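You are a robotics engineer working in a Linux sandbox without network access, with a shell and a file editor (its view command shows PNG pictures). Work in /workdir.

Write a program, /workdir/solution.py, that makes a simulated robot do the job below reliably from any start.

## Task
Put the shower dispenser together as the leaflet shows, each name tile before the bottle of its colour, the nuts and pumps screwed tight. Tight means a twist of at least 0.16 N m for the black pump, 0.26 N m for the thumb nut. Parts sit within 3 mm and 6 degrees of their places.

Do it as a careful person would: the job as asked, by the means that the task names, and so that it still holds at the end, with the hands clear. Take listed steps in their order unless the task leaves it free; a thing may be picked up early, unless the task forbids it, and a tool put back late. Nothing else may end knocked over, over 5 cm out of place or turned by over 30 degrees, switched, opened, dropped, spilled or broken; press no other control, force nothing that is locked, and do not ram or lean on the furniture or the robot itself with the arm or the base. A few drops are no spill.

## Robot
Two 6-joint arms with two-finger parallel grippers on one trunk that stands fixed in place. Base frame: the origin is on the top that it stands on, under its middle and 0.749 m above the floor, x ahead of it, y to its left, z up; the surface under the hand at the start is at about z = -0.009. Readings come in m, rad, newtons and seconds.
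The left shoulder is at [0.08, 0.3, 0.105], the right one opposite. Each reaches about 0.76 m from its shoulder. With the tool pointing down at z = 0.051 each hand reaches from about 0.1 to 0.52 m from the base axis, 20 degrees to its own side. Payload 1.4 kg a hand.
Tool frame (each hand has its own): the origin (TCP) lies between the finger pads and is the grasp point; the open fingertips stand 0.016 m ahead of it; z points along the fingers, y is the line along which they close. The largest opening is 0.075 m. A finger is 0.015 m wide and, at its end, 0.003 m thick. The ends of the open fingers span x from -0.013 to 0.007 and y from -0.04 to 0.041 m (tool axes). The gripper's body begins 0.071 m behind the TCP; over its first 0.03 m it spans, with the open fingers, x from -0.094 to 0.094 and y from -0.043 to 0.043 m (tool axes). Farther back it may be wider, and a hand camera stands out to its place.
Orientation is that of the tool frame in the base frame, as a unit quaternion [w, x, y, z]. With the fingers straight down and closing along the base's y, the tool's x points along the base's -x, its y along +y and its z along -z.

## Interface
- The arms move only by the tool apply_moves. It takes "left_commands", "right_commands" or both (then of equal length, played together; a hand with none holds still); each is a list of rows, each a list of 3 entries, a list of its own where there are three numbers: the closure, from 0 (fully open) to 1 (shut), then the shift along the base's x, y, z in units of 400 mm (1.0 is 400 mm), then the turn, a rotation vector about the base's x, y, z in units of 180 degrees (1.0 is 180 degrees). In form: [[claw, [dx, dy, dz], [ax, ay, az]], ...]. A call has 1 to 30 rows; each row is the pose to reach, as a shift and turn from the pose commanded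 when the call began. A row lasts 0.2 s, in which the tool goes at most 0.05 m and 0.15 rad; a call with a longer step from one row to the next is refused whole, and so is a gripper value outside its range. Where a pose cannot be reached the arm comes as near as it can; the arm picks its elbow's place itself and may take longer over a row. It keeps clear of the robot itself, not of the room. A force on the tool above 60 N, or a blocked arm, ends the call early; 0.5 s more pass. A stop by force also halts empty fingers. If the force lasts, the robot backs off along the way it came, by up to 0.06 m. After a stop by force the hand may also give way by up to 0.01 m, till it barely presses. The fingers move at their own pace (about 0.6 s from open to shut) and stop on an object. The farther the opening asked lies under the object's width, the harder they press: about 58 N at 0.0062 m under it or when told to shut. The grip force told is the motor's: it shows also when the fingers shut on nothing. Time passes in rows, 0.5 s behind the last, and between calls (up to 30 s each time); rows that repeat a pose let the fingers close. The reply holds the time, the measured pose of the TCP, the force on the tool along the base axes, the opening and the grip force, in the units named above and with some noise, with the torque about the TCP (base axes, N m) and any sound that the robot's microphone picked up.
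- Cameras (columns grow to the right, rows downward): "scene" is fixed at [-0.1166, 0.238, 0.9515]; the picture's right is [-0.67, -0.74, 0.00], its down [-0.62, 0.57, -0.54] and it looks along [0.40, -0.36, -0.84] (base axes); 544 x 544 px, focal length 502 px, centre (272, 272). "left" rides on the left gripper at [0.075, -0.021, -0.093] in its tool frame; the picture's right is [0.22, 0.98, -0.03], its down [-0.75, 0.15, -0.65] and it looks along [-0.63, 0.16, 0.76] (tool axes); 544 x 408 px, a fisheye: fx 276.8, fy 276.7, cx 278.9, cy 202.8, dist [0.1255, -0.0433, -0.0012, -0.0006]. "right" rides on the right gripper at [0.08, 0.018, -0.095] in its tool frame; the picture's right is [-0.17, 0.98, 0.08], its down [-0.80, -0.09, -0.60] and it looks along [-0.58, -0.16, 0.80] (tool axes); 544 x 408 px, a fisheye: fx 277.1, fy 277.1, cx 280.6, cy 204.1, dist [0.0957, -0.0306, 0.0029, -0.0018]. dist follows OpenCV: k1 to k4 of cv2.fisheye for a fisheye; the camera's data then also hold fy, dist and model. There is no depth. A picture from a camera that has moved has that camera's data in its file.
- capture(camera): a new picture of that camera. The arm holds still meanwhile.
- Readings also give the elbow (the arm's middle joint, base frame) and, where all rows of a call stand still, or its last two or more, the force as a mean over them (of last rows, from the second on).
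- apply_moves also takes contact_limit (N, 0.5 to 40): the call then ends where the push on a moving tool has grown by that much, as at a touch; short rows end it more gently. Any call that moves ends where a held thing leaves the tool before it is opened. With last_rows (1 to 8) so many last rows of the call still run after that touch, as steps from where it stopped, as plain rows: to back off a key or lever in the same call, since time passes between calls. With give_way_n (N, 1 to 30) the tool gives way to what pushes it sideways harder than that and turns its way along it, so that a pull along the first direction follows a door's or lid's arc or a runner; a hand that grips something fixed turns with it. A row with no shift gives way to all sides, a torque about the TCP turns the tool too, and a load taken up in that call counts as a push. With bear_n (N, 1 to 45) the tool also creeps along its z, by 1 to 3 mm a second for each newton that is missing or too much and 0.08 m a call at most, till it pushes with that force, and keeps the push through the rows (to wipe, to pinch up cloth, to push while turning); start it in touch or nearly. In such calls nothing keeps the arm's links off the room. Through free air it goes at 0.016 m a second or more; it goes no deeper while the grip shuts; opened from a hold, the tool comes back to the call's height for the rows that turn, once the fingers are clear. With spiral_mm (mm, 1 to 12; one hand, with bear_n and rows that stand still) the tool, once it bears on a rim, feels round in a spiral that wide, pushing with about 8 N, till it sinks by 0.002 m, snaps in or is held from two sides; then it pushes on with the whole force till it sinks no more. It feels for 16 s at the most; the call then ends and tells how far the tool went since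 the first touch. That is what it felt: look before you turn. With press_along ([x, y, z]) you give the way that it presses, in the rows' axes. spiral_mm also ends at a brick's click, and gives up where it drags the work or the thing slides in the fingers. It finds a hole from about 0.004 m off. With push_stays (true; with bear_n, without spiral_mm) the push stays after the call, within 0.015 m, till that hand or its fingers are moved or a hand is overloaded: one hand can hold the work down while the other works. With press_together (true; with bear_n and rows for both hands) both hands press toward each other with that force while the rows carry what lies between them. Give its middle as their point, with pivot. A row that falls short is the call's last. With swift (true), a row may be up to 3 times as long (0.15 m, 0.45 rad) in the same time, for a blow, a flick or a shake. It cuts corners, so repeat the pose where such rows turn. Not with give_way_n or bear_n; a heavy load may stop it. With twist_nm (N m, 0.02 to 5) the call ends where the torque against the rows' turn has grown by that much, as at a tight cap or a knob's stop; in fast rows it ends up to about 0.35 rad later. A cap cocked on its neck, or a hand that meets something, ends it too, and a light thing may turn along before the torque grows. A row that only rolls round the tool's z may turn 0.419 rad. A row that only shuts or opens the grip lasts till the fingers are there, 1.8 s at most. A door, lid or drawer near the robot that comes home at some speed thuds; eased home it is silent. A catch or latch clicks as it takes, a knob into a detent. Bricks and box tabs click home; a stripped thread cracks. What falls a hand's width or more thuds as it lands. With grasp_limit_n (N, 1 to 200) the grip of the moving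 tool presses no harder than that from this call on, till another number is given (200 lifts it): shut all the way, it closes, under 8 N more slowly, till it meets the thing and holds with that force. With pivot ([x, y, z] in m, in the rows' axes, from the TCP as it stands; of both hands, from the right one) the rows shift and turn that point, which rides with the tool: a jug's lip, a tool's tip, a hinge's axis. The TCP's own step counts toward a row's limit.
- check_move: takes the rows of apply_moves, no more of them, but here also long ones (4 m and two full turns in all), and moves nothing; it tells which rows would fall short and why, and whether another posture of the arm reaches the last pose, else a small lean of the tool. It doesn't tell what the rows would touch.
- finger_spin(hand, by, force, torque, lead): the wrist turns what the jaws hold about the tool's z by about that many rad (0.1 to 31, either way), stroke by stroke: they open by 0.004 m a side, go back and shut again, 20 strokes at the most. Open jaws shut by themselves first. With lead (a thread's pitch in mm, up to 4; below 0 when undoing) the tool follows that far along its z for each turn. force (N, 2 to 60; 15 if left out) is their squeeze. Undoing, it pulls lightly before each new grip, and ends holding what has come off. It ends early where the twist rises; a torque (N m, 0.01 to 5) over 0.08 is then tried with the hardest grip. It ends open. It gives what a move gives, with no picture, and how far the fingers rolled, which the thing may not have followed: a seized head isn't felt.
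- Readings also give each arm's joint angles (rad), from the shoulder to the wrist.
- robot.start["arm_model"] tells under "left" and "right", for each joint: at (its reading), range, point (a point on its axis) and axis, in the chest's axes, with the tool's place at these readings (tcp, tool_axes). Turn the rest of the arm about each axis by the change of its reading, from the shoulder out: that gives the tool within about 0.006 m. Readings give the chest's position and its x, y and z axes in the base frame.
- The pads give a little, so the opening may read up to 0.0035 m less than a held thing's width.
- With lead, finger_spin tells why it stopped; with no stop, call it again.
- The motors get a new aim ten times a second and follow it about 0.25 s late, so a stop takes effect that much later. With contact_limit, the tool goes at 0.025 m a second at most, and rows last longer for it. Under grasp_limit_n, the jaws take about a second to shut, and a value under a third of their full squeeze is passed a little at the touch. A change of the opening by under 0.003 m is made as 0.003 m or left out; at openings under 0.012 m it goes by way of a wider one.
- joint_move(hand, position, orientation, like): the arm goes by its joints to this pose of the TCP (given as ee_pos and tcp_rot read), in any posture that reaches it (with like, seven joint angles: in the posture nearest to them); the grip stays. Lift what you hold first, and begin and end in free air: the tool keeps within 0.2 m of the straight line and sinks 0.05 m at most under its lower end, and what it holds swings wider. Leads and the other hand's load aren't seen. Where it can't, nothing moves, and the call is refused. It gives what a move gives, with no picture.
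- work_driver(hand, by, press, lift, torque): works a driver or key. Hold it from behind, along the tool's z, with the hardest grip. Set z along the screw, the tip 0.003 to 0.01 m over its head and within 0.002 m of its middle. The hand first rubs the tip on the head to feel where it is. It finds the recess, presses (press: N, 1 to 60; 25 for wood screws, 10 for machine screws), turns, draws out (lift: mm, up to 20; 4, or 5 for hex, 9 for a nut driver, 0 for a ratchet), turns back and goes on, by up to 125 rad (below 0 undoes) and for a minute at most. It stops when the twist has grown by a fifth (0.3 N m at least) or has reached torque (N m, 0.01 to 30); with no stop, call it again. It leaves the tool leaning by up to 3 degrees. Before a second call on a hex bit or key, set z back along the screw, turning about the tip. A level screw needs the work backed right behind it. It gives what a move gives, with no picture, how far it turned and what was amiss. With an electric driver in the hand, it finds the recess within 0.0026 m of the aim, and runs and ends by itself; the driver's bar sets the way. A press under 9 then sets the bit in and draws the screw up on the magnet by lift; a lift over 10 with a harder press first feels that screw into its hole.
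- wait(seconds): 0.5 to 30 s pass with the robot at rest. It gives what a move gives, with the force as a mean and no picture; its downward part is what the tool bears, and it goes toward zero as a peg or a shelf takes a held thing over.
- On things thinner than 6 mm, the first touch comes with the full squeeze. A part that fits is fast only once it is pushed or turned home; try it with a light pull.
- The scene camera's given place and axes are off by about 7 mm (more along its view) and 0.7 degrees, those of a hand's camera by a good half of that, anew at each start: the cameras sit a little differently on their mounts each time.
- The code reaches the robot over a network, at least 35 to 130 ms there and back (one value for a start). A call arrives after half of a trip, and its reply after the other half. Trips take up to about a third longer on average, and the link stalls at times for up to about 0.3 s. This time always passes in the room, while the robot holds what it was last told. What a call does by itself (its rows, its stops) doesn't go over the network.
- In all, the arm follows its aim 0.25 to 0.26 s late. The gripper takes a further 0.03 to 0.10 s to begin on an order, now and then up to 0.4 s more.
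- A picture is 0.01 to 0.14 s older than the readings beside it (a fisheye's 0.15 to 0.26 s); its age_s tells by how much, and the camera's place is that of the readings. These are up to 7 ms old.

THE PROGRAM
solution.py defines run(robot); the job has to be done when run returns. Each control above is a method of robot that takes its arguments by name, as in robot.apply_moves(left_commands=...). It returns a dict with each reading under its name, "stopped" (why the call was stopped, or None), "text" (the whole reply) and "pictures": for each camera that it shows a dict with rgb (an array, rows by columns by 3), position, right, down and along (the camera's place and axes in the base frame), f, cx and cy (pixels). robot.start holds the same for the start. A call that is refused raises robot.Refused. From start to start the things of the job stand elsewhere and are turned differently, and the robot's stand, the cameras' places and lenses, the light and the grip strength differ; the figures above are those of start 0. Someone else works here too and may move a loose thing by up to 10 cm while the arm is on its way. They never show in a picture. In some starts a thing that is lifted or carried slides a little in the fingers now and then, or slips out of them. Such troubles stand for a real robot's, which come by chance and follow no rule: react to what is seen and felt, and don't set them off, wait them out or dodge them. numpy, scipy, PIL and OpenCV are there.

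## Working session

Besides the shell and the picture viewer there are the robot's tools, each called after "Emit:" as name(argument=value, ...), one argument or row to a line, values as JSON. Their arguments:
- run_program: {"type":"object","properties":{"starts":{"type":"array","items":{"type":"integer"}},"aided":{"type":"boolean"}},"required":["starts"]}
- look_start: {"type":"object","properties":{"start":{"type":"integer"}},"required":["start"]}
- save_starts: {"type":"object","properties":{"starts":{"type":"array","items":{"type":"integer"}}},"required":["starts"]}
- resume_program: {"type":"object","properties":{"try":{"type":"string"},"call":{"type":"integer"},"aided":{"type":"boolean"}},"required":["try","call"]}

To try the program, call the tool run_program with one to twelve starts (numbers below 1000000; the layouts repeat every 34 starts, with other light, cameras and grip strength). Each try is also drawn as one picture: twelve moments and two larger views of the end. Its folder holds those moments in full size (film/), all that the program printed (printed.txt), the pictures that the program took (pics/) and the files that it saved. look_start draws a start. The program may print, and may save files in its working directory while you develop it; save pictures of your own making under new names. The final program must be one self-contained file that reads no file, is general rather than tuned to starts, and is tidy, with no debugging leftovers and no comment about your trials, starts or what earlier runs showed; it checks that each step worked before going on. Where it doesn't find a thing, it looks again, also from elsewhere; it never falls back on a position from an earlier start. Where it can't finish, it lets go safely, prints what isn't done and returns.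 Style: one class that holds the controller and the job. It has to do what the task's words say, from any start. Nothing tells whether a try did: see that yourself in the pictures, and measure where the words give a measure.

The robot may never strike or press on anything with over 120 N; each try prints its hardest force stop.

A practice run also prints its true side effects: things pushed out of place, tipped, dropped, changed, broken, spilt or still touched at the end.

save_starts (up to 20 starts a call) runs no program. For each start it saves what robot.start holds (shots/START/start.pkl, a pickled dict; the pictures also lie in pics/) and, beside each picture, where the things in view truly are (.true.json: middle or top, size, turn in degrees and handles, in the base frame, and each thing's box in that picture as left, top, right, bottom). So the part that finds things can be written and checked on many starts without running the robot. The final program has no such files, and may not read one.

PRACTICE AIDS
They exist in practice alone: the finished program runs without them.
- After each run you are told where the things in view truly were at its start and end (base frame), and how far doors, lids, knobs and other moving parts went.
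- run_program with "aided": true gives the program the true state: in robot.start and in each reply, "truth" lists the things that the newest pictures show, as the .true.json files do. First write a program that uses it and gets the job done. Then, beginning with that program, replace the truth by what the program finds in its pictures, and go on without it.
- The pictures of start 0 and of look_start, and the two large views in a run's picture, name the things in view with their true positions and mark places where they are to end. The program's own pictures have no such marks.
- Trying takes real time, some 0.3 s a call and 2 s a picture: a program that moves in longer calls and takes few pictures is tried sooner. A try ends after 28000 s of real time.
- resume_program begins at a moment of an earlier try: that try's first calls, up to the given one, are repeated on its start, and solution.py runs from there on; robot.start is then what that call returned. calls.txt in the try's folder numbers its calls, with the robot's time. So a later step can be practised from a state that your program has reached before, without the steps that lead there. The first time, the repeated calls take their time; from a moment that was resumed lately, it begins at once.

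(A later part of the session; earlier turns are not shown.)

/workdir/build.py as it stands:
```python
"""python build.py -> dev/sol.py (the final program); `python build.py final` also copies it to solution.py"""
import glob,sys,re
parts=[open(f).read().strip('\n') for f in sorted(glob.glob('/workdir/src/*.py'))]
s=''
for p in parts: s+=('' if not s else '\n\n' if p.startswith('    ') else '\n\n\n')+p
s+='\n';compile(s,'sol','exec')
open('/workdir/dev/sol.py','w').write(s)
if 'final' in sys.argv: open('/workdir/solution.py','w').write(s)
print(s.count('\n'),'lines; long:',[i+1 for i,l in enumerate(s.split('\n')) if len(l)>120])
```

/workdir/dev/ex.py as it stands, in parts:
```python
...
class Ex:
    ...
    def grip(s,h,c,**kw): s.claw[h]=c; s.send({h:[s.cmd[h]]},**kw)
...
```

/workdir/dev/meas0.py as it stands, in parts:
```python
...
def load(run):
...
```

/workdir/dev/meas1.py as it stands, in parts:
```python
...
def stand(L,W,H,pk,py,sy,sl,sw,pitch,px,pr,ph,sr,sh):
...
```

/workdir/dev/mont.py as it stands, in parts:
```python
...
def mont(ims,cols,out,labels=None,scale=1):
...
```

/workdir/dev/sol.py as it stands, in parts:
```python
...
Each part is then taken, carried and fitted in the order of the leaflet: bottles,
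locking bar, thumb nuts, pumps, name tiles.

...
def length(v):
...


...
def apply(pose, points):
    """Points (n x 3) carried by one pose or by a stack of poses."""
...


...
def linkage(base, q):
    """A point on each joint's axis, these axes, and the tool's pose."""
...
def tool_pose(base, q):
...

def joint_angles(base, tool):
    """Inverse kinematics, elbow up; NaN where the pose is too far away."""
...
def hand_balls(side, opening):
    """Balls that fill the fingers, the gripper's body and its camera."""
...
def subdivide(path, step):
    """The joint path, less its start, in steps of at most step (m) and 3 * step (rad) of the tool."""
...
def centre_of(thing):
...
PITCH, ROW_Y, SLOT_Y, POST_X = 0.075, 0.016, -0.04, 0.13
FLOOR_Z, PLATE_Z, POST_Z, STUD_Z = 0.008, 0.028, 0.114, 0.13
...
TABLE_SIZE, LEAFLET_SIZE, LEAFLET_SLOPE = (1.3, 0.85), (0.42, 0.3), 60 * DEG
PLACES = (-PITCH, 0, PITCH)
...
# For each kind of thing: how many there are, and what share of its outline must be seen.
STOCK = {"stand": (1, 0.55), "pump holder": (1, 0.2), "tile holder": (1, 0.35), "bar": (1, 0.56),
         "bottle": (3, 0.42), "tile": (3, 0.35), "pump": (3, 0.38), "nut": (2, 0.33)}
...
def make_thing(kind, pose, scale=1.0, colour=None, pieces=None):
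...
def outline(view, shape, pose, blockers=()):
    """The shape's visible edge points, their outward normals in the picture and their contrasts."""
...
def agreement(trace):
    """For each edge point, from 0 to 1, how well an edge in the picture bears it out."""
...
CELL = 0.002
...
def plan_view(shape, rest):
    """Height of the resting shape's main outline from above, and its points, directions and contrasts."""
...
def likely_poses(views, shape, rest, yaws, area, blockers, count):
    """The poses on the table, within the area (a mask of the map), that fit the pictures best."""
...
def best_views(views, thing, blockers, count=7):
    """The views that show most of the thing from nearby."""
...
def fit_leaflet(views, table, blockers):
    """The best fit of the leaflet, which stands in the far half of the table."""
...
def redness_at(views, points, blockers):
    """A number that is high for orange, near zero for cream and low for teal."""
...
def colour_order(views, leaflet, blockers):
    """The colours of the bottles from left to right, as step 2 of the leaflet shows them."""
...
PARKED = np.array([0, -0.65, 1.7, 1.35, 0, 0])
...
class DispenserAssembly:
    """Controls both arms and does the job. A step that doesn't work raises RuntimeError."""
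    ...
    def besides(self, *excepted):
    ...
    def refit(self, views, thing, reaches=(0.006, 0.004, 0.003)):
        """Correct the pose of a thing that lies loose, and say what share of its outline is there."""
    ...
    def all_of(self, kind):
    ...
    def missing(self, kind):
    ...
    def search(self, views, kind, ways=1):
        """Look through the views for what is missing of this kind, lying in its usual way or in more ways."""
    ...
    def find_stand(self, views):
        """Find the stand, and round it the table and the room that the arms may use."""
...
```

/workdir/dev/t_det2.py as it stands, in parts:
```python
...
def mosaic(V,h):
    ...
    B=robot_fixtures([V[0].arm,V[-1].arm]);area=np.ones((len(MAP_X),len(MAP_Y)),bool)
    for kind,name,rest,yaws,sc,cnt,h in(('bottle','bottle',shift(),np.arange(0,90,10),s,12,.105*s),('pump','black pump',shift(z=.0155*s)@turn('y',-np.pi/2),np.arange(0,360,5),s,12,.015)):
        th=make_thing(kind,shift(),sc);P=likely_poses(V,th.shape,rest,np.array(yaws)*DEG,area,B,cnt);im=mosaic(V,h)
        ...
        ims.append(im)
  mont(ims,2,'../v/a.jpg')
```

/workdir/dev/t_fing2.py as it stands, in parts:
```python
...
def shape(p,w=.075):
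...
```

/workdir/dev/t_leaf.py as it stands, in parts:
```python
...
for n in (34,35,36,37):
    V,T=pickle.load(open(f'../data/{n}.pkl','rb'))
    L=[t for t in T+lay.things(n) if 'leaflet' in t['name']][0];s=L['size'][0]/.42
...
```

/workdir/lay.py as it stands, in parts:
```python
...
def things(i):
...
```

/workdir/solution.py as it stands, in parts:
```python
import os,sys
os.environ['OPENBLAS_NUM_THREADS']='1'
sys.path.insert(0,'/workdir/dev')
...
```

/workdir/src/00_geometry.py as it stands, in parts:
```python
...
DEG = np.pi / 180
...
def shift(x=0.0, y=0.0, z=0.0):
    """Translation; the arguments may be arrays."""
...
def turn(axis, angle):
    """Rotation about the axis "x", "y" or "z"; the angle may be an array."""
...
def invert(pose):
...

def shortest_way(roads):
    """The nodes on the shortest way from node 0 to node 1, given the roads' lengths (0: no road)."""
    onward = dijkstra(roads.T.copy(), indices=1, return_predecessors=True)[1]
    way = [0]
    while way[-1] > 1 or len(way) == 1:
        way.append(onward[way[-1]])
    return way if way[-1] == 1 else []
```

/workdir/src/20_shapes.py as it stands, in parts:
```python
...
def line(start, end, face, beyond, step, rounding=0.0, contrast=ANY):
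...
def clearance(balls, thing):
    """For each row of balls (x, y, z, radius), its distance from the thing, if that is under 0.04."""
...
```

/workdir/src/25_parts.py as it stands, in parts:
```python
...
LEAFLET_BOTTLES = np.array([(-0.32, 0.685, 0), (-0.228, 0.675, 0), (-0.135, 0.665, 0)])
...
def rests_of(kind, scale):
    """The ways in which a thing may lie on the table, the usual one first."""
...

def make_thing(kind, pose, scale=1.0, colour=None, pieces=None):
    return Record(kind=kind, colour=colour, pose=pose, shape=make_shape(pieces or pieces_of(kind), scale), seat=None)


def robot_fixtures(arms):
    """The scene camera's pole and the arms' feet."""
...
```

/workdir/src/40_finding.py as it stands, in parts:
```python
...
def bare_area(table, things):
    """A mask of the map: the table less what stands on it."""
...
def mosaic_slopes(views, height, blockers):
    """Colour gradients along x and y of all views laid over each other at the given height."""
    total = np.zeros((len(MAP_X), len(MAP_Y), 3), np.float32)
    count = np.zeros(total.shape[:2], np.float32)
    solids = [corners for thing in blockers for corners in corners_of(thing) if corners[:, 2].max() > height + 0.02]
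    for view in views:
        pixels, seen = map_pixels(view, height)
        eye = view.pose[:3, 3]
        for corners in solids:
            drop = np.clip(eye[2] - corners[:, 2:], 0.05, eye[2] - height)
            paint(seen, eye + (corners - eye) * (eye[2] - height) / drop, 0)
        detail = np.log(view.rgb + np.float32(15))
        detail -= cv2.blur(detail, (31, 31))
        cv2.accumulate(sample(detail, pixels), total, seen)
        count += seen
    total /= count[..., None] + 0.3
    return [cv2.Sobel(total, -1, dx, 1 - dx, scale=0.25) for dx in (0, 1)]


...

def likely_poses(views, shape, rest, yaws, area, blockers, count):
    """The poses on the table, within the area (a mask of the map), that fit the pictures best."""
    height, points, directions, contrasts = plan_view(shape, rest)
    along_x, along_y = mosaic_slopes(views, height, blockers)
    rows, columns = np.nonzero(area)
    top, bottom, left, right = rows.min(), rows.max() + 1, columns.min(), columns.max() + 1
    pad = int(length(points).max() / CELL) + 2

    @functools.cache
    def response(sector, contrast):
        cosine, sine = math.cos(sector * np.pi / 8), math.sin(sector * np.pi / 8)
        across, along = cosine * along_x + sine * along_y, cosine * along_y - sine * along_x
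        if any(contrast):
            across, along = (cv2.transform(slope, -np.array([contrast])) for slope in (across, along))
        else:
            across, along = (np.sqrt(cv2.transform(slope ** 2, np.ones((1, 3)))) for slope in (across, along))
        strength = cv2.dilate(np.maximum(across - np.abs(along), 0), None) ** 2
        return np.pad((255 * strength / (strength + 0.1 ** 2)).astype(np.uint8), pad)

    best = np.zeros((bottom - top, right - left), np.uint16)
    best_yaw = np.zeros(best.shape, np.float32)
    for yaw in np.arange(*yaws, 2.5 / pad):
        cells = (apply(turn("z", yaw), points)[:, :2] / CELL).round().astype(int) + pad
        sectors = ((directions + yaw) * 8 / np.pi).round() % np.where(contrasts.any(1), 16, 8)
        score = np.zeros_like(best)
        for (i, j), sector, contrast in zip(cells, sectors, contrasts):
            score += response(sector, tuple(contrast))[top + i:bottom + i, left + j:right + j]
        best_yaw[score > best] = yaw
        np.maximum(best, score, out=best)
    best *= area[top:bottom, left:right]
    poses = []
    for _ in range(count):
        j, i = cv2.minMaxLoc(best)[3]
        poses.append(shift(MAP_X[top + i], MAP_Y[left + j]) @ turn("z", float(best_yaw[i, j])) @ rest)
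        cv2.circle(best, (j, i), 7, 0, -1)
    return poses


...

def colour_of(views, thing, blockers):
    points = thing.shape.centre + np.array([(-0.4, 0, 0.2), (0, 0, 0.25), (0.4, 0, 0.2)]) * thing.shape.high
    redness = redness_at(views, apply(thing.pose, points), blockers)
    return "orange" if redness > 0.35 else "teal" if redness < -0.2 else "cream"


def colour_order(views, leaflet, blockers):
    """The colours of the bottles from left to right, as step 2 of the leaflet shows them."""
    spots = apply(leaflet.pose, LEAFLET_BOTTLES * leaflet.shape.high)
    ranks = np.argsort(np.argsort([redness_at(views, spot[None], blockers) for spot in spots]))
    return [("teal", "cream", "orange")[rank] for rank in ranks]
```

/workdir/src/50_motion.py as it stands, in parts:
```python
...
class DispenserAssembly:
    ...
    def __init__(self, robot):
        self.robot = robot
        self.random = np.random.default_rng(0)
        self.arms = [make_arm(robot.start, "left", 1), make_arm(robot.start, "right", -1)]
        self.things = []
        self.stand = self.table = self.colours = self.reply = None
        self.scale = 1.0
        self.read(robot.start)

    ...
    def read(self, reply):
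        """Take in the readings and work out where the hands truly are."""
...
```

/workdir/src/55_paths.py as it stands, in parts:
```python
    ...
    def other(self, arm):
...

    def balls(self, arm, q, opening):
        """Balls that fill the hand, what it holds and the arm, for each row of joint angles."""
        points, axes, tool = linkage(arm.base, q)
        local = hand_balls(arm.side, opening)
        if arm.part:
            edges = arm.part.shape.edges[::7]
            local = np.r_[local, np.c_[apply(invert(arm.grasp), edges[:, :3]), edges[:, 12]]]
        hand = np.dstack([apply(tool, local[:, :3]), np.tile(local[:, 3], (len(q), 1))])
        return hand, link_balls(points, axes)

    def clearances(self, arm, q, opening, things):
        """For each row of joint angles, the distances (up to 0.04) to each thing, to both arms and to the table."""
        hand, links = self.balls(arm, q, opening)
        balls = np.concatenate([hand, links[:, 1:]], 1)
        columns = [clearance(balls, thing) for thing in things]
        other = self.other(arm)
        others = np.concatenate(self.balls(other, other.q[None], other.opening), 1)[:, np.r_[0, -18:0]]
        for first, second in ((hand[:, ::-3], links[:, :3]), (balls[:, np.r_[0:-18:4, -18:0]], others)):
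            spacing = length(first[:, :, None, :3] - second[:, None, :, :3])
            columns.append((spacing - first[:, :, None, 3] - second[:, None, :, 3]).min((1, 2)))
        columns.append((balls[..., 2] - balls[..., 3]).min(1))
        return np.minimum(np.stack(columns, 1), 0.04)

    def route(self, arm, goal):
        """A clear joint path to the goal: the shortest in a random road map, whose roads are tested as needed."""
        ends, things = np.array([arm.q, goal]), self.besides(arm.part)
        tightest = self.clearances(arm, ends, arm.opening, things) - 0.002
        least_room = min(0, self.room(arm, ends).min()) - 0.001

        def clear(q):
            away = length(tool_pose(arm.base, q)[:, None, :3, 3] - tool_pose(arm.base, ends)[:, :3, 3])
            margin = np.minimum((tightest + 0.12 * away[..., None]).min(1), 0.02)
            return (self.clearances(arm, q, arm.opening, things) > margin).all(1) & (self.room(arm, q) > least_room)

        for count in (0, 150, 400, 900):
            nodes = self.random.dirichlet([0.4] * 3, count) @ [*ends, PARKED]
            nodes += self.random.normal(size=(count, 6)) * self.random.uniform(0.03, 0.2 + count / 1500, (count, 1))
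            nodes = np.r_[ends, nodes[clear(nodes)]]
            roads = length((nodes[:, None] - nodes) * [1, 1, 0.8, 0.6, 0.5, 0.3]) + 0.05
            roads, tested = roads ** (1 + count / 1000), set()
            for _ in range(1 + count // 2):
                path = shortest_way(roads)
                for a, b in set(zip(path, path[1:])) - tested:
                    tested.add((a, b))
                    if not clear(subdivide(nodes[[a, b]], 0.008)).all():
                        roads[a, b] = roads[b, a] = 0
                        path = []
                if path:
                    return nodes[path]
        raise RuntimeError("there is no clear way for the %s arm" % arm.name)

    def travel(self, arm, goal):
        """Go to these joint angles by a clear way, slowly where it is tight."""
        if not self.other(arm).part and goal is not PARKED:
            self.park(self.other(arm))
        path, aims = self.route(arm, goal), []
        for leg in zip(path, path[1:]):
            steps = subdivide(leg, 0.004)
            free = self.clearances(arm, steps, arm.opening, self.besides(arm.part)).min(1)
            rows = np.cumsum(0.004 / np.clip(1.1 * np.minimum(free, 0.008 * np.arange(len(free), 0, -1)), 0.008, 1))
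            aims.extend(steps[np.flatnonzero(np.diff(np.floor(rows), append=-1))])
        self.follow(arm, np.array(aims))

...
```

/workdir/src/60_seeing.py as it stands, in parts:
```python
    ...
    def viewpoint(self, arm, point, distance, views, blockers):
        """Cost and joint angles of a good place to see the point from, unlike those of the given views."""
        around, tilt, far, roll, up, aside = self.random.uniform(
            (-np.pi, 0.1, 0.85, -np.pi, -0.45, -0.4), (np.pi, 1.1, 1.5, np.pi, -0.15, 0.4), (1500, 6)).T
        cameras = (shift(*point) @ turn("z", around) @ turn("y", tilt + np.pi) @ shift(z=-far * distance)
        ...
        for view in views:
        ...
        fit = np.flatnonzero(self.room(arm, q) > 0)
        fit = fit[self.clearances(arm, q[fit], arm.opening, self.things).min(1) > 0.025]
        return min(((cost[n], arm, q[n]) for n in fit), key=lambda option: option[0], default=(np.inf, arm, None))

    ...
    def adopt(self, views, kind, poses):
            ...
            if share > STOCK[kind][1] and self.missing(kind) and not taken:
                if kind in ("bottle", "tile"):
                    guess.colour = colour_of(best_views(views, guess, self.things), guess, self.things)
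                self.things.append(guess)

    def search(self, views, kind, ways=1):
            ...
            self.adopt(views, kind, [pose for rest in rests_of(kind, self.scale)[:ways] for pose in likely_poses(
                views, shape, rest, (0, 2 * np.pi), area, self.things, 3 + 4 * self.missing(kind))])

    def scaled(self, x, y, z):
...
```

```bash
cd /workdir/dev && cat > core.py <<'E'
import os
os.environ.setdefault('OPENBLAS_NUM_THREADS','1')
import glob,pickle,sys,time,json
sys.path.insert(0,'/workdir/dev')
from sol import *
import sol
from mont import mont
cv2.setNumThreads(1)
np.set_printoptions(precision=3,suppress=True,linewidth=170)
def gam(im,g=.7): return (255*(im/255.)**g).astype(np.uint8)
def overlay(view,items,size=400,pad=12,blockers=(),box_=None):
    tr=[outline(view,s,p,blockers) for s,p in items]
    P=np.vstack([t.pixels for t in tr]+[np.zeros((0,2))])
    if box_ is not None: lo,hi=np.array(box_[0],float),np.array(box_[1],float)
    elif len(P)<2: lo,hi=np.zeros(2),np.array([544.,408])
    else: lo,hi=P.min(0)-pad,P.max(0)+pad
    k=size/max(hi-lo);c=(lo+hi)/2
    M=np.array([[k,0,size/2-k*c[0]],[0,k,size/2-k*c[1]]])
    im=gam(cv2.warpAffine(np.ascontiguousarray(view.rgb[...,::-1]),M,(size,size),flags=cv2.INTER_CUBIC))
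    for t in tr:
        for p,a in zip(t.pixels,agreement(t)): cv2.circle(im,tuple(np.round((k*p+M[:,2])*4).astype(int)),5,(0,int(255*a),int(255*(1-a))),-1,cv2.LINE_AA,2)
    return im
KEY={'stand':'stand','pump holder':'pump holder','tile holder':'tile holder','bar':'locking','bottle':'bottle','tile':'name tile','pump':'black pump','nut':'nut'}
def report(j,T,V=None):
    o=[]
    for k in STOCK:
        TT=[t for t in T if KEY[k] in t['name']];s=k+':'
        for th in j.all_of(k):
            if not TT: s+=' ?';continue
            t=min(TT,key=lambda t:length(centre_of(th)[:2]-t['centre'][:2]));s+=' %.0f'%(1e3*length(centre_of(th)[:2]-t['centre'][:2]))
            if V: s+='(%.2f)'%j.refit(V,th)
            if th.colour and th.colour not in t['name']: s+='COLOUR!'
        o.append(s+' MISSING'*j.missing(k))
    return ' '.join(o)
E
cat > t_det.py <<'E'
from core import *
for n in sys.argv[1:]:
    V,T=pickle.load(open(f'../data/{n}.pkl','rb'));t0=time.time()
    j=DispenserAssembly.__new__(DispenserAssembly);j.arms=[V[0].arm,V[-1].arm];j.find_stand(V);j.scale=j.stand.shape.radius/make_thing('stand',None).shape.radius
    t1=time.time();f=fit_leaflet(V,j.table,j.things);L=make_thing('leaflet',f.pose,f.factor);c=colour_order(best_views(V,L,j.things),L,j.things);j.things.append(L);t2=time.time()
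    for k in STOCK: j.search(V,k,1+(k=='pump holder'))
    print(n,'%.1f %.1f %.1f'%(t1-t0,t2-t1,time.time()-t2),'%.2f'%f.share,[x[0] for x in c],report(j,T,V))
    print('   red',[np.sort([redness_at(best_views(V,th,j.besides(th)),apply(th.pose,th.shape.centre+np.array([(-0.4, 0, 0.2), (0, 0, 0.25), (0.4, 0, 0.2)])*th.shape.high),j.besides(th)) for th in j.all_of(k)]).round(2).tolist() for k in('bottle','tile')])
E
(python t_det.py 34 35 36 37 38 > a.txt &  python t_det.py 39 40 42 43 45; wait; cat a.txt)
```

```text
39 3.1 3.3 12.6 0.89 ['o', 'c', 't'] stand: 5(0.84) pump holder: 4(0.49) tile holder: 5(0.70) bar: 4(0.80) bottle: 5(0.86) 6(0.85) 4(0.70) tile: 5(0.62) 5(0.61) 6(0.50) pump: 3(0.68) 4(0.65) 3(0.67) nut: 3(0.70) 5(0.69)
   red [[-0.87, 0.1, 0.63], [-0.46, 0.06, 0.51]]
40 3.0 3.4 12.1 0.81 ['o', 'c', 't'] stand: 4(0.77) pump holder: 5(0.39) tile holder: 5(0.60) bar: 4(0.74) bottle: 7(0.81) 5(0.80) 5(0.63) tile: 5(0.60) 5(0.55) 5(0.53) pump: 5(0.79) 5(0.62) 4(0.61) nut: 6(0.69) 3(0.61)
   red [[-0.72, 0.07, 0.59], [-0.32, 0.08, 0.45]]
42 3.0 3.3 11.5 0.86 ['o', 'c', 't'] stand: 4(0.85) pump holder: 6(0.48) tile holder: 2(0.63) bar: 5(0.73) bottle: 3(0.83) 3(0.78) 3(0.59) tile: 2(0.66) 1(0.59) 3(0.57) pump: 7(0.67) 6(0.65) 6(0.63) nut: 4(0.67) 6(0.56)
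   red [[-0.63, 0.11, 0.59], [-0.31, 0.1, 0.5]]
43 2.9 3.6 11.9 0.92 ['o', 'c', 't'] stand: 3(0.85) pump holder: 4(0.51) tile holder: 1(0.61) bar: 2(0.77) bottle: 2(0.79) 3(0.76) MISSING tile: 2(0.57) 2(0.57) 2(0.56) pump: 5(0.74) 5(0.71) 4(0.68) nut: 3(0.60) 3(0.56)
   red [[-0.68, 0.68], [-0.4, 0.19, 0.6]]
45 2.8 3.4 12.2 0.83 ['o', 'c', 't'] stand: 4(0.86) pump holder: 7(0.47) tile holder: 1(0.61) bar: 3(0.79) bottle: 2(0.86) 3(0.85) 6(0.73) tile: 2(0.64) 1(0.61) 2(0.61) pump: 7(0.70) 6(0.67) 7(0.56) nut: 6(0.74) 7(0.63)
   red [[-0.73, 0.0, 0.5], [-0.37, 0.04, 0.41]]
34 3.1 3.4 13.0 0.86 ['o', 'c', 't'] stand: 2(0.80) pump holder: 3(0.64) tile holder: 3(0.65) bar: 3(0.69) bottle: 3(0.80) 2(0.75) 2(0.61) tile: 2(0.59) 1(0.56) 2(0.54) pump: 4(0.81) 3(0.68) 4(0.67) nut: 3(0.53) 3(0.45)
   red [[-0.84, 0.13, 0.67], [-0.42, 0.11, 0.6]]
35 3.0 3.4 11.8 0.94 ['o', 'c', 't'] stand: 7(0.82) pump holder: 7(0.50) tile holder: 6(0.76) bar: 7(0.75) bottle: 7(0.84) 7(0.80) 8(0.57) tile: 6(0.65) 7(0.64) 8(0.63) pump: 7(0.75) 6(0.69) 7(0.66) nut: 8(0.59) 6(0.58)
   red [[-0.64, 0.16, 0.62], [-0.36, 0.15, 0.53]]
36 2.9 3.3 10.5 0.76 ['o', 'c', 't'] stand: 4(0.81) pump holder: 4(0.36) tile holder: 3(0.62) bar: 4(0.76) bottle: 2(0.83) 2(0.83) 5(0.69) tile: 3(0.61) 3(0.62) 2(0.60) pump: 4(0.65) 4(0.62) 4(0.49) nut: 4(0.65) 3(0.64)
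   red [[-0.83, -0.01, 0.48], [-0.4, -0.01, 0.35]]
37 3.0 3.6 12.9 0.92 ['o', 'c', 't'] stand: 5(0.81) pump holder: 7(0.43) tile holder: 2(0.69) bar: 5(0.76) bottle: 6(0.81) 3(0.80) 4(0.57) tile: 4(0.68) 3(0.64) 3(0.56) pump: 6(0.71) 6(0.67) 7(0.67) nut: 4(0.64) 6(0.55)
   red [[-0.89, 0.08, 0.66], [-0.28, 0.08, 0.52]]
38 3.1 3.5 10.8 0.82 ['o', 'c', 't'] stand: 6(0.84) pump holder: 5(0.48) tile holder: 6(0.67) bar: 5(0.77) bottle: 8(0.84) 6(0.73) 6(0.61) tile: 6(0.61) 6(0.61) 8(0.49) pump: 5(0.60) 7(0.59) 4(0.54) nut: 4(0.58) 6(0.51)
   red [[-0.75, 0.07, 0.61], [-0.44, 0.06, 0.45]]
```

```bash
cd /workdir/dev && cat > t_det3.py <<'E'
from core import *
src=open('../src/40_finding.py').read()
for n in sys.argv[1:]:
    V,T=pickle.load(open(f'../data/{n}.pkl','rb'));t0=time.time()
    j=DispenserAssembly.__new__(DispenserAssembly);j.arms=[V[0].arm,V[-1].arm];j.find_stand(V);j.scale=j.stand.shape.radius/make_thing('stand',None).shape.radius
    f=fit_leaflet(V,j.table,j.things);j.things.append(make_thing('leaflet',f.pose,f.factor));o=n
    for k in STOCK:
        if k in('bottle','pump','nut'):
            o+=' | '+k
            for thr in(.1,.05,.03):
                g=dict(sol.__dict__);exec(src.replace('0.1 ** 2','%g ** 2'%thr),g);sh=make_thing(k,None,j.scale).shape
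                P=g['likely_poses'](V,sh,rests_of(k,j.scale)[0],(0,2*np.pi),bare_area(j.table,j.things),j.things,30)
                C=np.array([apply(p,sh.centre[None])[0,:2] for p in P])
                o+=' '+str(sorted(int(np.r_[np.flatnonzero(length(C-t['centre'][:2])<.015),99][0]) for t in T if KEY[k] in t['name'])[-1])
        j.search(V,k,1+(k=='pump holder'))
    print(o)
E
(python t_det3.py 34 35 36 37 38 > a.txt &  python t_det3.py 39 40 42 43 45; wait; cat a.txt)
```

```text
39 | bottle 2 2 2 | pump 2 2 2 | nut 1 1 1
40 | bottle 3 3 3 | pump 2 2 2 | nut 1 1 1
42 | bottle 2 4 6 | pump 8 15 16 | nut 1 1 1
43 | bottle 25 17 16 | pump 2 2 2 | nut 1 1 1
45 | bottle 5 4 5 | pump 99 99 99 | nut 1 1 1
34 | bottle 2 2 2 | pump 2 2 2 | nut 1 1 1
35 | bottle 2 2 2 | pump 2 2 2 | nut 1 1 1
36 | bottle 2 2 2 | pump 2 2 3 | nut 1 1 1
37 | bottle 2 2 3 | pump 29 99 99 | nut 1 1 1
38 | bottle 2 2 2 | pump 4 16 19 | nut 1 1 1
```

```bash
cd /workdir/dev && cat > t_det4.py <<'E'
from core import *
from t_det2 import mosaic
ims=[]
for n,kind in((43,'bottle'),(45,'pump'),(37,'pump'),(42,'pump')):
    V,T=pickle.load(open(f'../data/{n}.pkl','rb'));t0=time.time()
    j=DispenserAssembly.__new__(DispenserAssembly);j.arms=[V[0].arm,V[-1].arm];j.find_stand(V);j.scale=j.stand.shape.radius/make_thing('stand',None).shape.radius
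    f=fit_leaflet(V,j.table,j.things);j.things.append(make_thing('leaflet',f.pose,f.factor));o=n
    for k in STOCK:
        if k==kind:
            sh=make_thing(k,None,j.scale).shape;P=likely_poses(V,sh,rests_of(k,j.scale)[0],(0,2*np.pi),bare_area(j.table,j.things),j.things,16)
            im=mosaic(V,plan_view(sh,rests_of(k,j.scale)[0])[0]);px=lambda p:(int((p[1]-MAP_Y[0])/CELL),int((p[0]-MAP_X[0])/CELL))
            for i,p in enumerate(P):
                if k=='pump':cv2.line(im,px(p[:3,3]),px(p[:3,3]-.085*p[:3,2]),(255,0,0),1)
                cv2.putText(im,str(i),px(p[:3,3]-.085*p[:3,2]),0,.4,(0,0,255),1)
            for t in T:
                if KEY[k] in t['name']: cv2.circle(im,px(t['centre']),35,(0,255,0),1)
            ims.append(im[50:450,50:750]);break
        j.search(V,k,1+(k=='pump holder'))
mont(ims,2,'../v/a.jpg')
E
python t_det4.py
```

```text
(no output)
```

View /workdir/v/a.jpg

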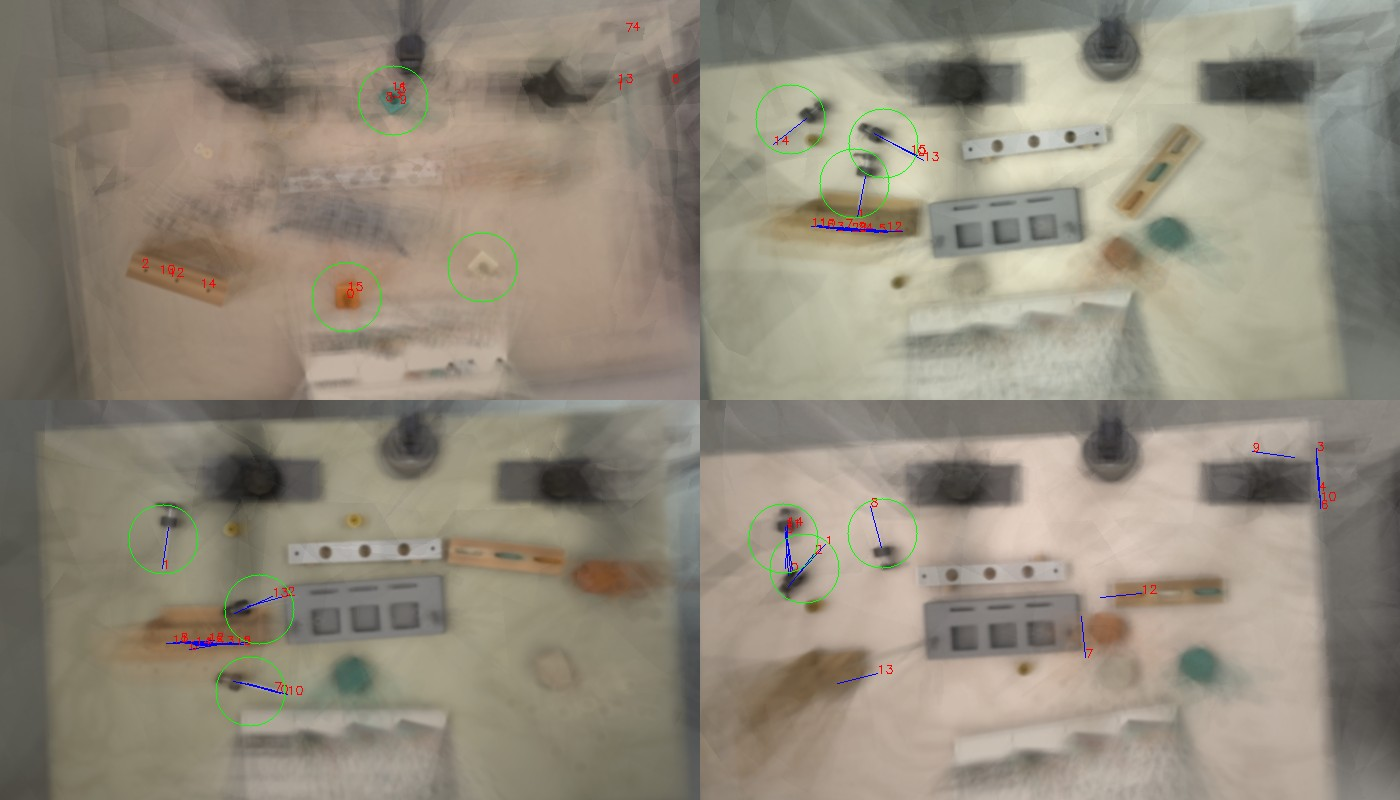

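```bash
cd /workdir && python - <<'E'
p='/workdir/src/40_finding.py';s=open(p).read()
a=s.index('    best = np.zeros((bottom');b=s.index('    best *= area')
s=s[:a]+'''    best = np.zeros((bottom - top, right - left), np.float32)
    best_yaw = np.zeros_like(best)
    sides = (directions * 2 / np.pi).round().astype(int) % 4
    for yaw in np.arange(*yaws, 2.5 / pad):
        cells = (apply(turn("z", yaw), points)[:, :2] / CELL).round().astype(int) + pad
        sectors = ((directions + yaw) * 8 / np.pi).round() % np.where(contrasts.any(1), 16, 8)
        sums = [np.full(best.shape, 1 + 40 * n, np.uint16) for n in np.bincount(sides)]
        for (i, j), side, sector, contrast in zip(cells, sides, sectors, contrasts):
            sums[side] += response(sector, tuple(contrast))[top + i:bottom + i, left + j:right + j]
        score = np.prod(sums, 0, np.float32)
        best_yaw[score > best] = yaw
        np.maximum(best, score, out=best)
'''+s[b:]
s=s.replace("cv2.circle(best, (j, i), 7, 0, -1)","cv2.circle(best, (j, i), 10, 0, -1)").replace("count[..., None] + 0.3","count[..., None] + 1").replace("0.1 ** 2","0.07 ** 2")
a=s.index('def colour_of');b=s.index('def colour_order')
s=s[:a]+'''def redness_of(views, thing, blockers):
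    points = thing.shape.centre + np.array([(-0.4, 0, 0.2), (0, 0, 0.25), (0.4, 0, 0.2)]) * thing.shape.high
    return redness_at(views, apply(thing.pose, points), blockers)


def colour_order(views, leaflet, blockers):
    """For teal, cream and orange, the place (0 to 2 from the left) that step 2 of the leaflet gives it."""
    spots = apply(leaflet.pose, LEAFLET_BOTTLES * leaflet.shape.high)
    return np.argsort([redness_at(views, spot[None], blockers) for spot in spots])
'''
open(p,'w').write(s)
p='/workdir/src/60_seeing.py';s=open(p).read()
s=s.replace('''                if kind in ("bottle", "tile"):
                    guess.colour = colour_of(best_views(views, guess, self.things), guess, self.things)
''','''                guess.redness = redness_of(best_views(views, guess, self.things), guess, self.things)
''').replace("3 + 4 * self.missing(kind))])","8 * self.missing(kind))])").replace("self.colours","self.order")
open(p,'w').write(s)
p='/workdir/src/25_parts.py';s=open(p).read()
s=s.replace("scale=1.0, colour=None, pieces","scale=1.0, pieces").replace("kind=kind, colour=colour, pose","kind=kind, pose")
open(p,'w').write(s)
p='/workdir/src/50_motion.py';s=open(p).read()
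s=s.replace("self.colours","self.order")
open(p,'w').write(s)
p='/workdir/dev/core.py';s=open(p).read()
s=s.replace("if th.colour and th.colour not in t['name']","if k in('bottle','tile') and not j.missing(k) and ('teal','cream','orange')[sum(x.redness<th.redness for x in j.all_of(k))] not in t['name']")
open(p,'w').write(s)
E
python build.py; cd dev; sed -i "s/for thr in(.1,.05,.03)/for thr in(.07,)/" t_det3.py; (python t_det3.py 34 35 36 37 38 > a.txt &  python t_det3.py 39 40 42 43 45; wait; cat a.txt)
```

```text
1156 lines; long: []
39 | bottle 2 | pump 2 | nut 1
40 | bottle 3 | pump 2 | nut 1
42 | bottle 3 | pump 8 | nut 1
43 | bottle 8 | pump 2 | nut 1
45 | bottle 4 | pump 99 | nut 1
34 | bottle 2 | pump 3 | nut 1
35 | bottle 2 | pump 2 | nut 1
36 | bottle 2 | pump 2 | nut 1
37 | bottle 2 | pump 99 | nut 1
38 | bottle 2 | pump 3 | nut 1
```

```bash
cd /workdir && cat > src/45_grips.py <<'E'
# ---------------------------------------------------------------- grips
# width: between the pads. turns: the ways round its axis (deg) in which the part is the same to the fingers.
# holds: the height of the point held, how far out on the fingers it lies, and what that costs.
# leans: of the tool against the part's axis (deg), the best one first; above zero the camera is on top.
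# back: how far the open hand stands off. rise: how far over its seat the part is lined up.

GRIPS = {
    "bottle": Record(width=0.0475, turns=range(0, 360, 90), holds=((0.09, 0, 0), (0.07, 0, 0.3), (0.05, 0, 1)),
                     leans=(20, -70, -50, -30, -15, 0, 10, 30, 40, 50, 60, 75, 90), back=0.055, rise=0.032),
    "bar": Record(width=0.038, turns=(0, 180), holds=((0.006, 0.008, 0), (0.006, 0.0115, 2)),
                  leans=(0, -40, -30, -20, -10, 10, 20, 30, 40), back=0.035, rise=0.03),
    "nut": Record(width=0.026, turns=range(0, 360, 15), holds=((0.0105, 0.008, 0), (0.0125, 0.008, 0.5)),
                  leans=(10, -30, -15, 0, 20, 30, 40, 50), back=0.035, rise=0.014),
    "pump": Record(width=0.031, turns=range(0, 360, 15), holds=((0.012, 0.006, 0), (0.016, 0.006, 0.5)),
                   leans=(65, 35, 45, 55, 75, 85), back=0.04, rise=0.1),
    "tile": Record(width=0.046, turns=(90, 270), holds=((0.026, 0.007, 0), (0.03, 0.009, 0.5), (0.027, 0.0138, 2)),
                   leans=(45, -30, -15, 0, 15, 25, 35, 55, 65, 80), back=0.035, rise=0.02),
}


def grips_of(part, scale):
    """The tool's poses (way x turn) in the part's frame by which it can be held, and their costs."""
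    spec = GRIPS[part.kind]
    ways = np.array([(*hold, lean * DEG) for hold in spec.holds for lean in spec.leans])
    height, out, cost, lean = ways.T[..., None]
    grips = (shift(z=height * scale) @ turn("z", np.array(spec.turns) * DEG) @ turn("y", np.pi + lean)
             @ shift(0.002, 0, -out))
    hand = hand_balls(0, spec.width * scale + 0.012)
    centres = apply(part.pose @ grips, hand[:, :3]).reshape(-1, len(hand), 3)
    free = clearance(np.dstack([centres, np.tile(hand[:, 3], (len(centres), 1))]), part).reshape(grips.shape[:2])
    return grips, np.where(free > 0.003, cost + (lean - lean[0]) ** 2, np.inf)
E
cat > src/65_planning.py <<'E'
    # ------------------------------------------------------------ planning

    def width_of(self, part):
        return GRIPS[part.kind].width * self.scale

    def access(self, arm, part, tools, rise):
        """What it costs to take or leave the part with the tool in these poses; infinite where it can't be done."""
        back, things = GRIPS[part.kind].back, self.besides(part)
        stages = [tools @ shift(z=-back * n / 2) for n in range(3)] + [shift(z=rise * n / 2) @ tools for n in (1, 2)]
        cost, near = np.full(tools.shape[:-2], np.inf), self.room(arm, joint_angles(arm.base, tools)) > 0
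        near &= np.abs(tools[..., 2, 1]) < 0.5
        q = joint_angles(arm.base, np.array([stage[near] for stage in stages]))
        room = self.room(arm, q).min(0)
        value = np.where(room > 0.01, 0.05 / room + 8 * tools[near][:, 2, 1] ** 2, np.inf)
        for angles in q:
            left = np.isfinite(value)
            free = self.clearances(arm, angles[left], things, self.width_of(part) + 0.012)
            tightest = np.maximum(free[:, :-1].min(1), 1e-4)
            value[left] += np.where(free.min(1) > 0.0005, 0.003 / tightest, np.inf)
        cost[near] = value
        return cost

    def free_spots(self, part):
        """Poses on the bare table in which the part may be put down for a while."""
        x, y, yaw = self.random.uniform((0.1, -0.5, 0), (0.5, 0.5, 2 * np.pi), (600, 3)).T
        rests = rests_of(part.kind, self.scale)
        poses = shift(x, y * np.abs(2 * y)) @ turn("z", yaw) @ rests[-1 if part.kind in ("bar", "tile") else 0]
        if part.kind == "pump":
            poses = poses @ turn("z", -np.arctan2(part.pose[2, 1], part.pose[2, 0]))
        points = apply(poses, part.shape.edges[::7, :3])
        balls = np.dstack([points, np.full(points.shape[:2], 0.02)])
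        inside = np.abs(apply(invert(self.table.pose), poses[:, :3, 3])[:, :2]) < np.array(TABLE_SIZE) / 2 - 0.1
        return poses[np.all([clearance(balls, thing) > 0 for thing in self.besides(part)], 0) & inside.all(1)][:90]

    def plan(self, part, seat):
        """The best next move for a part: to its seat, or to a spot from which it can be taken better."""
        grips, liking = grips_of(part, self.scale)
        take, leave = (np.array([self.access(arm, part, pose @ grips, rise) for arm in self.arms])
                       for pose, rise in ((part.pose, 0.025), (seat, GRIPS[part.kind].rise * self.scale)))
        leave = np.broadcast_to(leave.min(-1, keepdims=True), leave.shape)[None]
        places = [None]
        if (take + liking + leave).min() > 6 and np.isfinite(take + liking).any():
            spots = self.free_spots(part)
            visit = np.stack([self.access(arm, part, spots[:, None, None] @ grips, 0.025) for arm in self.arms], 1)
            places.extend(spots)
            for _ in range(2):
                onward = (visit + liking + leave.min(0)).min((1, 2, 3), keepdims=True)
                leave = np.r_[leave[:1], visit + onward + 2]
        costs = take + liking + leave
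        place, arm, *grip = np.unravel_index(costs.argmin(), costs.shape)
        return Record(cost=costs.min(), part=part, arm=self.arms[arm], grip=grips[tuple(grip)], spot=places[place])
E
python - <<'E'
p='/workdir/src/55_paths.py';s=open(p).read()
s=s.replace('''    def balls(self, arm, q, opening):
        """Balls that fill the hand, what it holds and the arm, for each row of joint angles."""
        points, axes, tool = linkage(arm.base, q)
        local = hand_balls(arm.side, opening)
        if arm.part:
''','''    def balls(self, arm, q, opening=None):
        """Balls that fill the hand (as it is, or empty with this opening) and the arm, for each row of joint angles."""
        points, axes, tool = linkage(arm.base, q)
        local = hand_balls(arm.side, opening or arm.opening)
        if arm.part and not opening:
''').replace("def clearances(self, arm, q, opening, things):","def clearances(self, arm, q, things, opening=None):")
s=s.replace("other.q[None], other.opening)","other.q[None])").replace("arm.opening, things)","things)").replace("steps, arm.opening, self","steps, self")
a=s.index("            roads, tested =");b=s.index('        raise RuntimeError("there is no clear')
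s=s[:a]+'''            path = shortest_way(roads ** (1 + count / 1000), lambda pair: clear(subdivide(nodes[pair], 0.008)).all())
            if path:
                return nodes[path]
'''+s[b:]
open(p,'w').write(s)
p='/workdir/src/60_seeing.py';s=open(p).read()
s=s.replace("arm.opening, self.things)","self.things)")
open(p,'w').write(s)
p='/workdir/src/00_geometry.py';s=open(p).read()
s=s[:s.index('def shortest_way')]+'''def shortest_way(roads, is_open):
    """The nodes on the shortest way from node 0 to node 1 by open roads, given their lengths; None if none is found."""
    is_open = functools.cache(lambda a, b, test=is_open: test([a, b]))
    for _ in range(150):
        onward = dijkstra(roads, indices=1, return_predecessors=True)[1]
        way = [0, onward[0]]
        while way[-1] > 1:
            way.append(onward[way[-1]])
        if way[-1] != 1:
            break
        blocked = [(a, b) for a, b in zip(way, way[1:]) if not is_open(a, b)]
        if not blocked:
            return way
        for a, b in blocked:
            roads[a, b] = roads[b, a] = 0
    return None
'''
open(p,'w').write(s)
E
python build.py; cat > dev/t_plan.py <<'E'
from core import *
sys.path.insert(0,'..');import lay
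class R: pass
def world(n):
    r=R();r.start=pickle.load(open(f'/workdir/shots/{n}/start.pkl','rb'));j=DispenserAssembly(r);T=lay.things(n)
    for a in j.arms: a.q=PARKED.copy();a.tool=tool_pose(a.base,a.q)
    st=[t for t in T if 'stand' in t['name']][0];s=j.scale=st['size'][0]/.3;P=lambda t,z=0:shift(*t['centre'][:2],z)@turn('z',t['yaw']*DEG)
    j.stand=make_thing('stand',P(st),s);j.table=make_thing('table',P(st)@shift(0,.035));j.things=robot_fixtures(j.arms)+[j.stand,make_thing('walls',j.table.pose)]
    L=[t for t in T if 'leaflet' in t['name']]
    if L: j.things.append(make_thing('leaflet',P(L[0],.007)@shift(0,-L[0]['size'][1]/2)@turn('x',LEAFLET_SLOPE),L[0]['size'][0]/.42))
    for k in('pump holder','tile holder','bar','bottle','tile','nut','pump'):
        for t in T:
            if KEY[k] not in t['name']: continue
            p=P(t,{'bar':.012*s,'tile':.006*s}.get(k,0))
            if k=='pump holder' and t['tilt']: p=p@shift(-.05*s)@rests_of(k,s)[1]
            th=make_thing(k,p,s)
            if k=='pump':
                for i in range(50):
                    th.pose=p@turn('z',j.random.uniform(0,6.3))@rests_of(k,s)[0]@shift(z=.02)@turn('z',j.random.uniform(-2,2))
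                    b=np.c_[apply(th.pose,th.shape.edges[:,:3]),th.shape.edges[:,12]][None]
                    if min(clearance(b,o)[0] for o in j.things)>0: break
            j.things.append(th)
    return j
if __name__=='__main__':
  for n in map(int,sys.argv[1:]):
    j=world(n);o='%2d'%n;t0=time.time()
    for k,seats in(('bottle',[(x,ROW_Y,FLOOR_Z) for x in PLACES]),('bar',[(0,ROW_Y,POST_Z+.005)]),('nut',[(x,ROW_Y,.126) for x in(-POST_X,POST_X)]),('pump',[(x,ROW_Y,.132) for x in PLACES]),('tile',[(x,SLOT_Y,.018) for x in PLACES])):
        o+=' |'+k[:3]
        for part,seat in zip(j.all_of(k),seats):
            S=j.stand.pose@j.scaled(*seat);m=j.plan(part,S);o+=' %s%.0f%s/%.0f'%(m.arm.name[0],m.cost,'*'*(m.spot is not None),np.arcsin(m.grip[2,0])/DEG);part.pose=S@turn('z',-np.pi/2*(k=='pump'))
    print(o,'%.0fs'%(time.time()-t0))
E
cd dev; (python t_plan.py 0 1 2 3 4 5 6 41 $(seq 8 16) > a.txt & python t_plan.py $(seq 17 33) > b.txt; wait; cat a.txt b.txt)
```

```text
1243 lines; long: []
 0 |bot l2/-30 r2/10 r2/-15 |bar r4/20 |nut r3/-15 r4/-15 |pum linf/65 linf/65 linf/65 |til l7*/15 linf/45 linf/45 4s
 1 |bot l2/-30 r2/-15 r3/-30 |bar r2/-20 |nut r7*/10 r3/-15 |pum linf/65 linf/65 linf/65 |til l3/45 l6*/-0 l3/45 9s
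 2 |bot l2/-15 r2/-15 l2/40 |bar l3/-30 |nut r4/-15 r4/-15 |pum linf/65 linf/65 linf/65 |til l6*/-0 l6*/-0 l7*/-0 4s
 3 |bot l2/-15 l2/30 r2/-15 |bar r3/-20 |nut r3/30 r3/-15 |pum linf/65 r8*/85 linf/65 |til l6*/15 l3/35 l7*/15 4s
 4 |bot l2/30 l3/-0 l2/-15 |bar l3/10 |nut l3/-15 l3/-15 |pum linf/65 linf/65 linf/65 |til linf/45 linf/45 l6*/-0 4s
 5 |bot l2/-15 l2/-0 l3/-50 |bar r2/-20 |nut l4/20 l4/20 |pum linf/65 linf/65 linf/65 |til linf/45 linf/45 linf/45 3s
 6 |bot l2/-15 l2/-15 l2/-15 |bar l3/-20 |nut l3/-15 r3/-15 |pum linf/65 linf/65 linf/65 |til l6*/15 l6*/15 l6*/-0 3s
41 |bot l2/-15 l2/-15 l3/-50 |bar l3/10 |nut l3/20 l3/20 |pum linf/65 linf/65 r6*/85 |til linf/45 linf/45 l7*/-0 4s
 8 |bot r1/30 r2/-30 r3/-50 |bar r3/10 |nut r3/-15 r4/20 |pum linf/65 linf/65 linf/65 |til l3/45 linf/45 linf/45 3s
 9 |bot r2/-30 r3/-50 r2/-15 |bar r3/-20 |nut r4/40 r3/10 |pum linf/65 linf/65 linf/65 |til r5/35 l11*/15 linf/45 3s
10 |bot l2/20 l2/-30 l2/-15 |bar l3/20 |nut l3/-15 l3/-15 |pum linf/65 r6*/85 linf/65 |til linf/45 l8*/15 l3/45 3s
11 |bot l2/-30 r2/-15 r3/-30 |bar r3/10 |nut r4/10 r3/-15 |pum linf/65 linf/65 linf/65 |til l3/35 linf/45 linf/45 3s
12 |bot l1/-15 l2/-15 l3/-30 |bar r2/-20 |nut l3/-15 r4/-15 |pum linf/65 linf/65 linf/65 |til l3/35 l6/35 2s
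13 |bot l2/-30 r2/-15 r2/-0 |bar r3/10 |nut r7*/-0 r3/-15 |pum linf/65 linf/65 linf/65 |til l7*/-0 l6*/-0 l7*/-0 14s
14 |bot r2/-30 r2/-15 r2/10 |bar r3/10 |nut r4/10 r3/-15 |pum linf/65 linf/65 linf/65 |til r7*/-0 linf/45 linf/45 4s
15 |bot l2/-30 l3/-50 r2/-15 |bar r2/-20 |nut r3/-30 r3/20 |pum linf/65 r9*/85 |til l8*/15 linf/45 l7*/15 4s
16 |bot l2/-15 l1/-15 l1/-15 |bar l3/20 |nut l4/30 l3/-15 |pum linf/65 linf/65 linf/65 |til l3/45 l2/45 l3/35 1s
17 |bot l2/-30 r2/-15 r2/20 |bar l3/-40 |nut r4/10 r4/20 |pum linf/65 linf/65 linf/65 |til l3/45 l3/35 linf/45 2s
18 |bot r2/-30 r3/-15 r3/-50 |bar r3/10 |nut r4/10 r4/-15 |pum linf/65 linf/65 linf/65 |til r3/35 l6*/-0 linf/45 3s
19 |bot l2/20 l2/-30 l2/-15 |bar l7/10 |nut l3/-15 l3/-15 |pum l6*/85 linf/65 linf/65 |til linf/45 linf/45 l3/45 4s
20 |bot l2/-15 l2/10 l2/-15 |bar l3/-0 |nut r6*/-15 l3/20 |pum linf/65 linf/65 linf/65 |til linf/45 linf/45 l8*/15 12s
21 |bot l1/20 l2/-15 l2/-15 |bar l3/-10 |nut l4/-15 r7/-15 |pum linf/65 linf/65 linf/65 |til l7*/15 l7*/15 l7*/-0 12s
22 |bot l2/-30 r2/10 r2/-15 |bar r3/10 |nut r3/20 r4/-15 |pum linf/65 linf/65 linf/65 |til l3/35 linf/45 linf/45 3s
23 |bot l2/-30 r2/-15 r5/-50 |bar r2/10 |nut r4/-15 r3/20 |pum linf/65 linf/65 linf/65 |til r4/35 l6*/-0 linf/45 3s
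24 |bot r2/-30 r2/-30 r2/-30 |bar r3/20 |nut r3/-15 r3/30 |pum linf/65 linf/65 linf/65 |til l6*/-0 linf/45 3s
25 |bot l2/-15 l2/-15 l2/-15 |bar l2/-10 |nut l4/-15 |pum linf/65 linf/65 linf/65 |til l2/45 l3/35 l6*/25 2s
26 |bot r2/-15 r3/-50 r2/-15 |bar r3/-0 |nut r3/10 r3/10 |pum linf/65 linf/65 linf/65 |til linf/45 linf/45 linf/45 4s
27 |bot l2/-30 l2/-15 l2/-15 |bar l2/-20 |nut l3/20 r3/-15 |pum linf/65 linf/65 linf/65 |til l8*/35 l7*/25 l6/35 4s
28 |bot r2/-15 r2/20 r2/-0 |bar r3/10 |nut r7/-30 r3/10 |pum linf/65 linf/65 linf/65 |til l6*/-0 l7*/-0 linf/45 12s
29 |bot l2/-15 l2/-15 l2/-30 |bar r3/-20 |nut l3/-15 r4/-30 |pum linf/65 linf/65 r5*/75 |til l8*/-0 l9*/15 l3/45 3s
30 |bot l1/-15 l2/-15 l2/-15 |bar l2/-10 |nut l3/20 r3/30 |pum linf/65 linf/65 linf/65 |til l6*/15 l6*/-0 l6*/15 3s
31 |bot r2/-30 l3/50 r3/-50 |bar r3/20 |nut r3/-15 r5/10 |pum r6*/85 linf/65 linf/65 |til l2/45 l7*/15 linf/45 3s
32 |bot l1/-15 l2/-15 r2/-30 |bar r3/-20 |nut r3/-30 r6/10 |pum linf/65 linf/65 linf/65 |til l6*/15 l7*/-15 l6*/15 3s
33 |bot l2/-15 l2/-15 r5/-50 |bar l2/-20 |nut l3/-15 |pum linf/65 linf/65 r5*/85 |til l8*/-30 l6/45 l6*/15 4s
```

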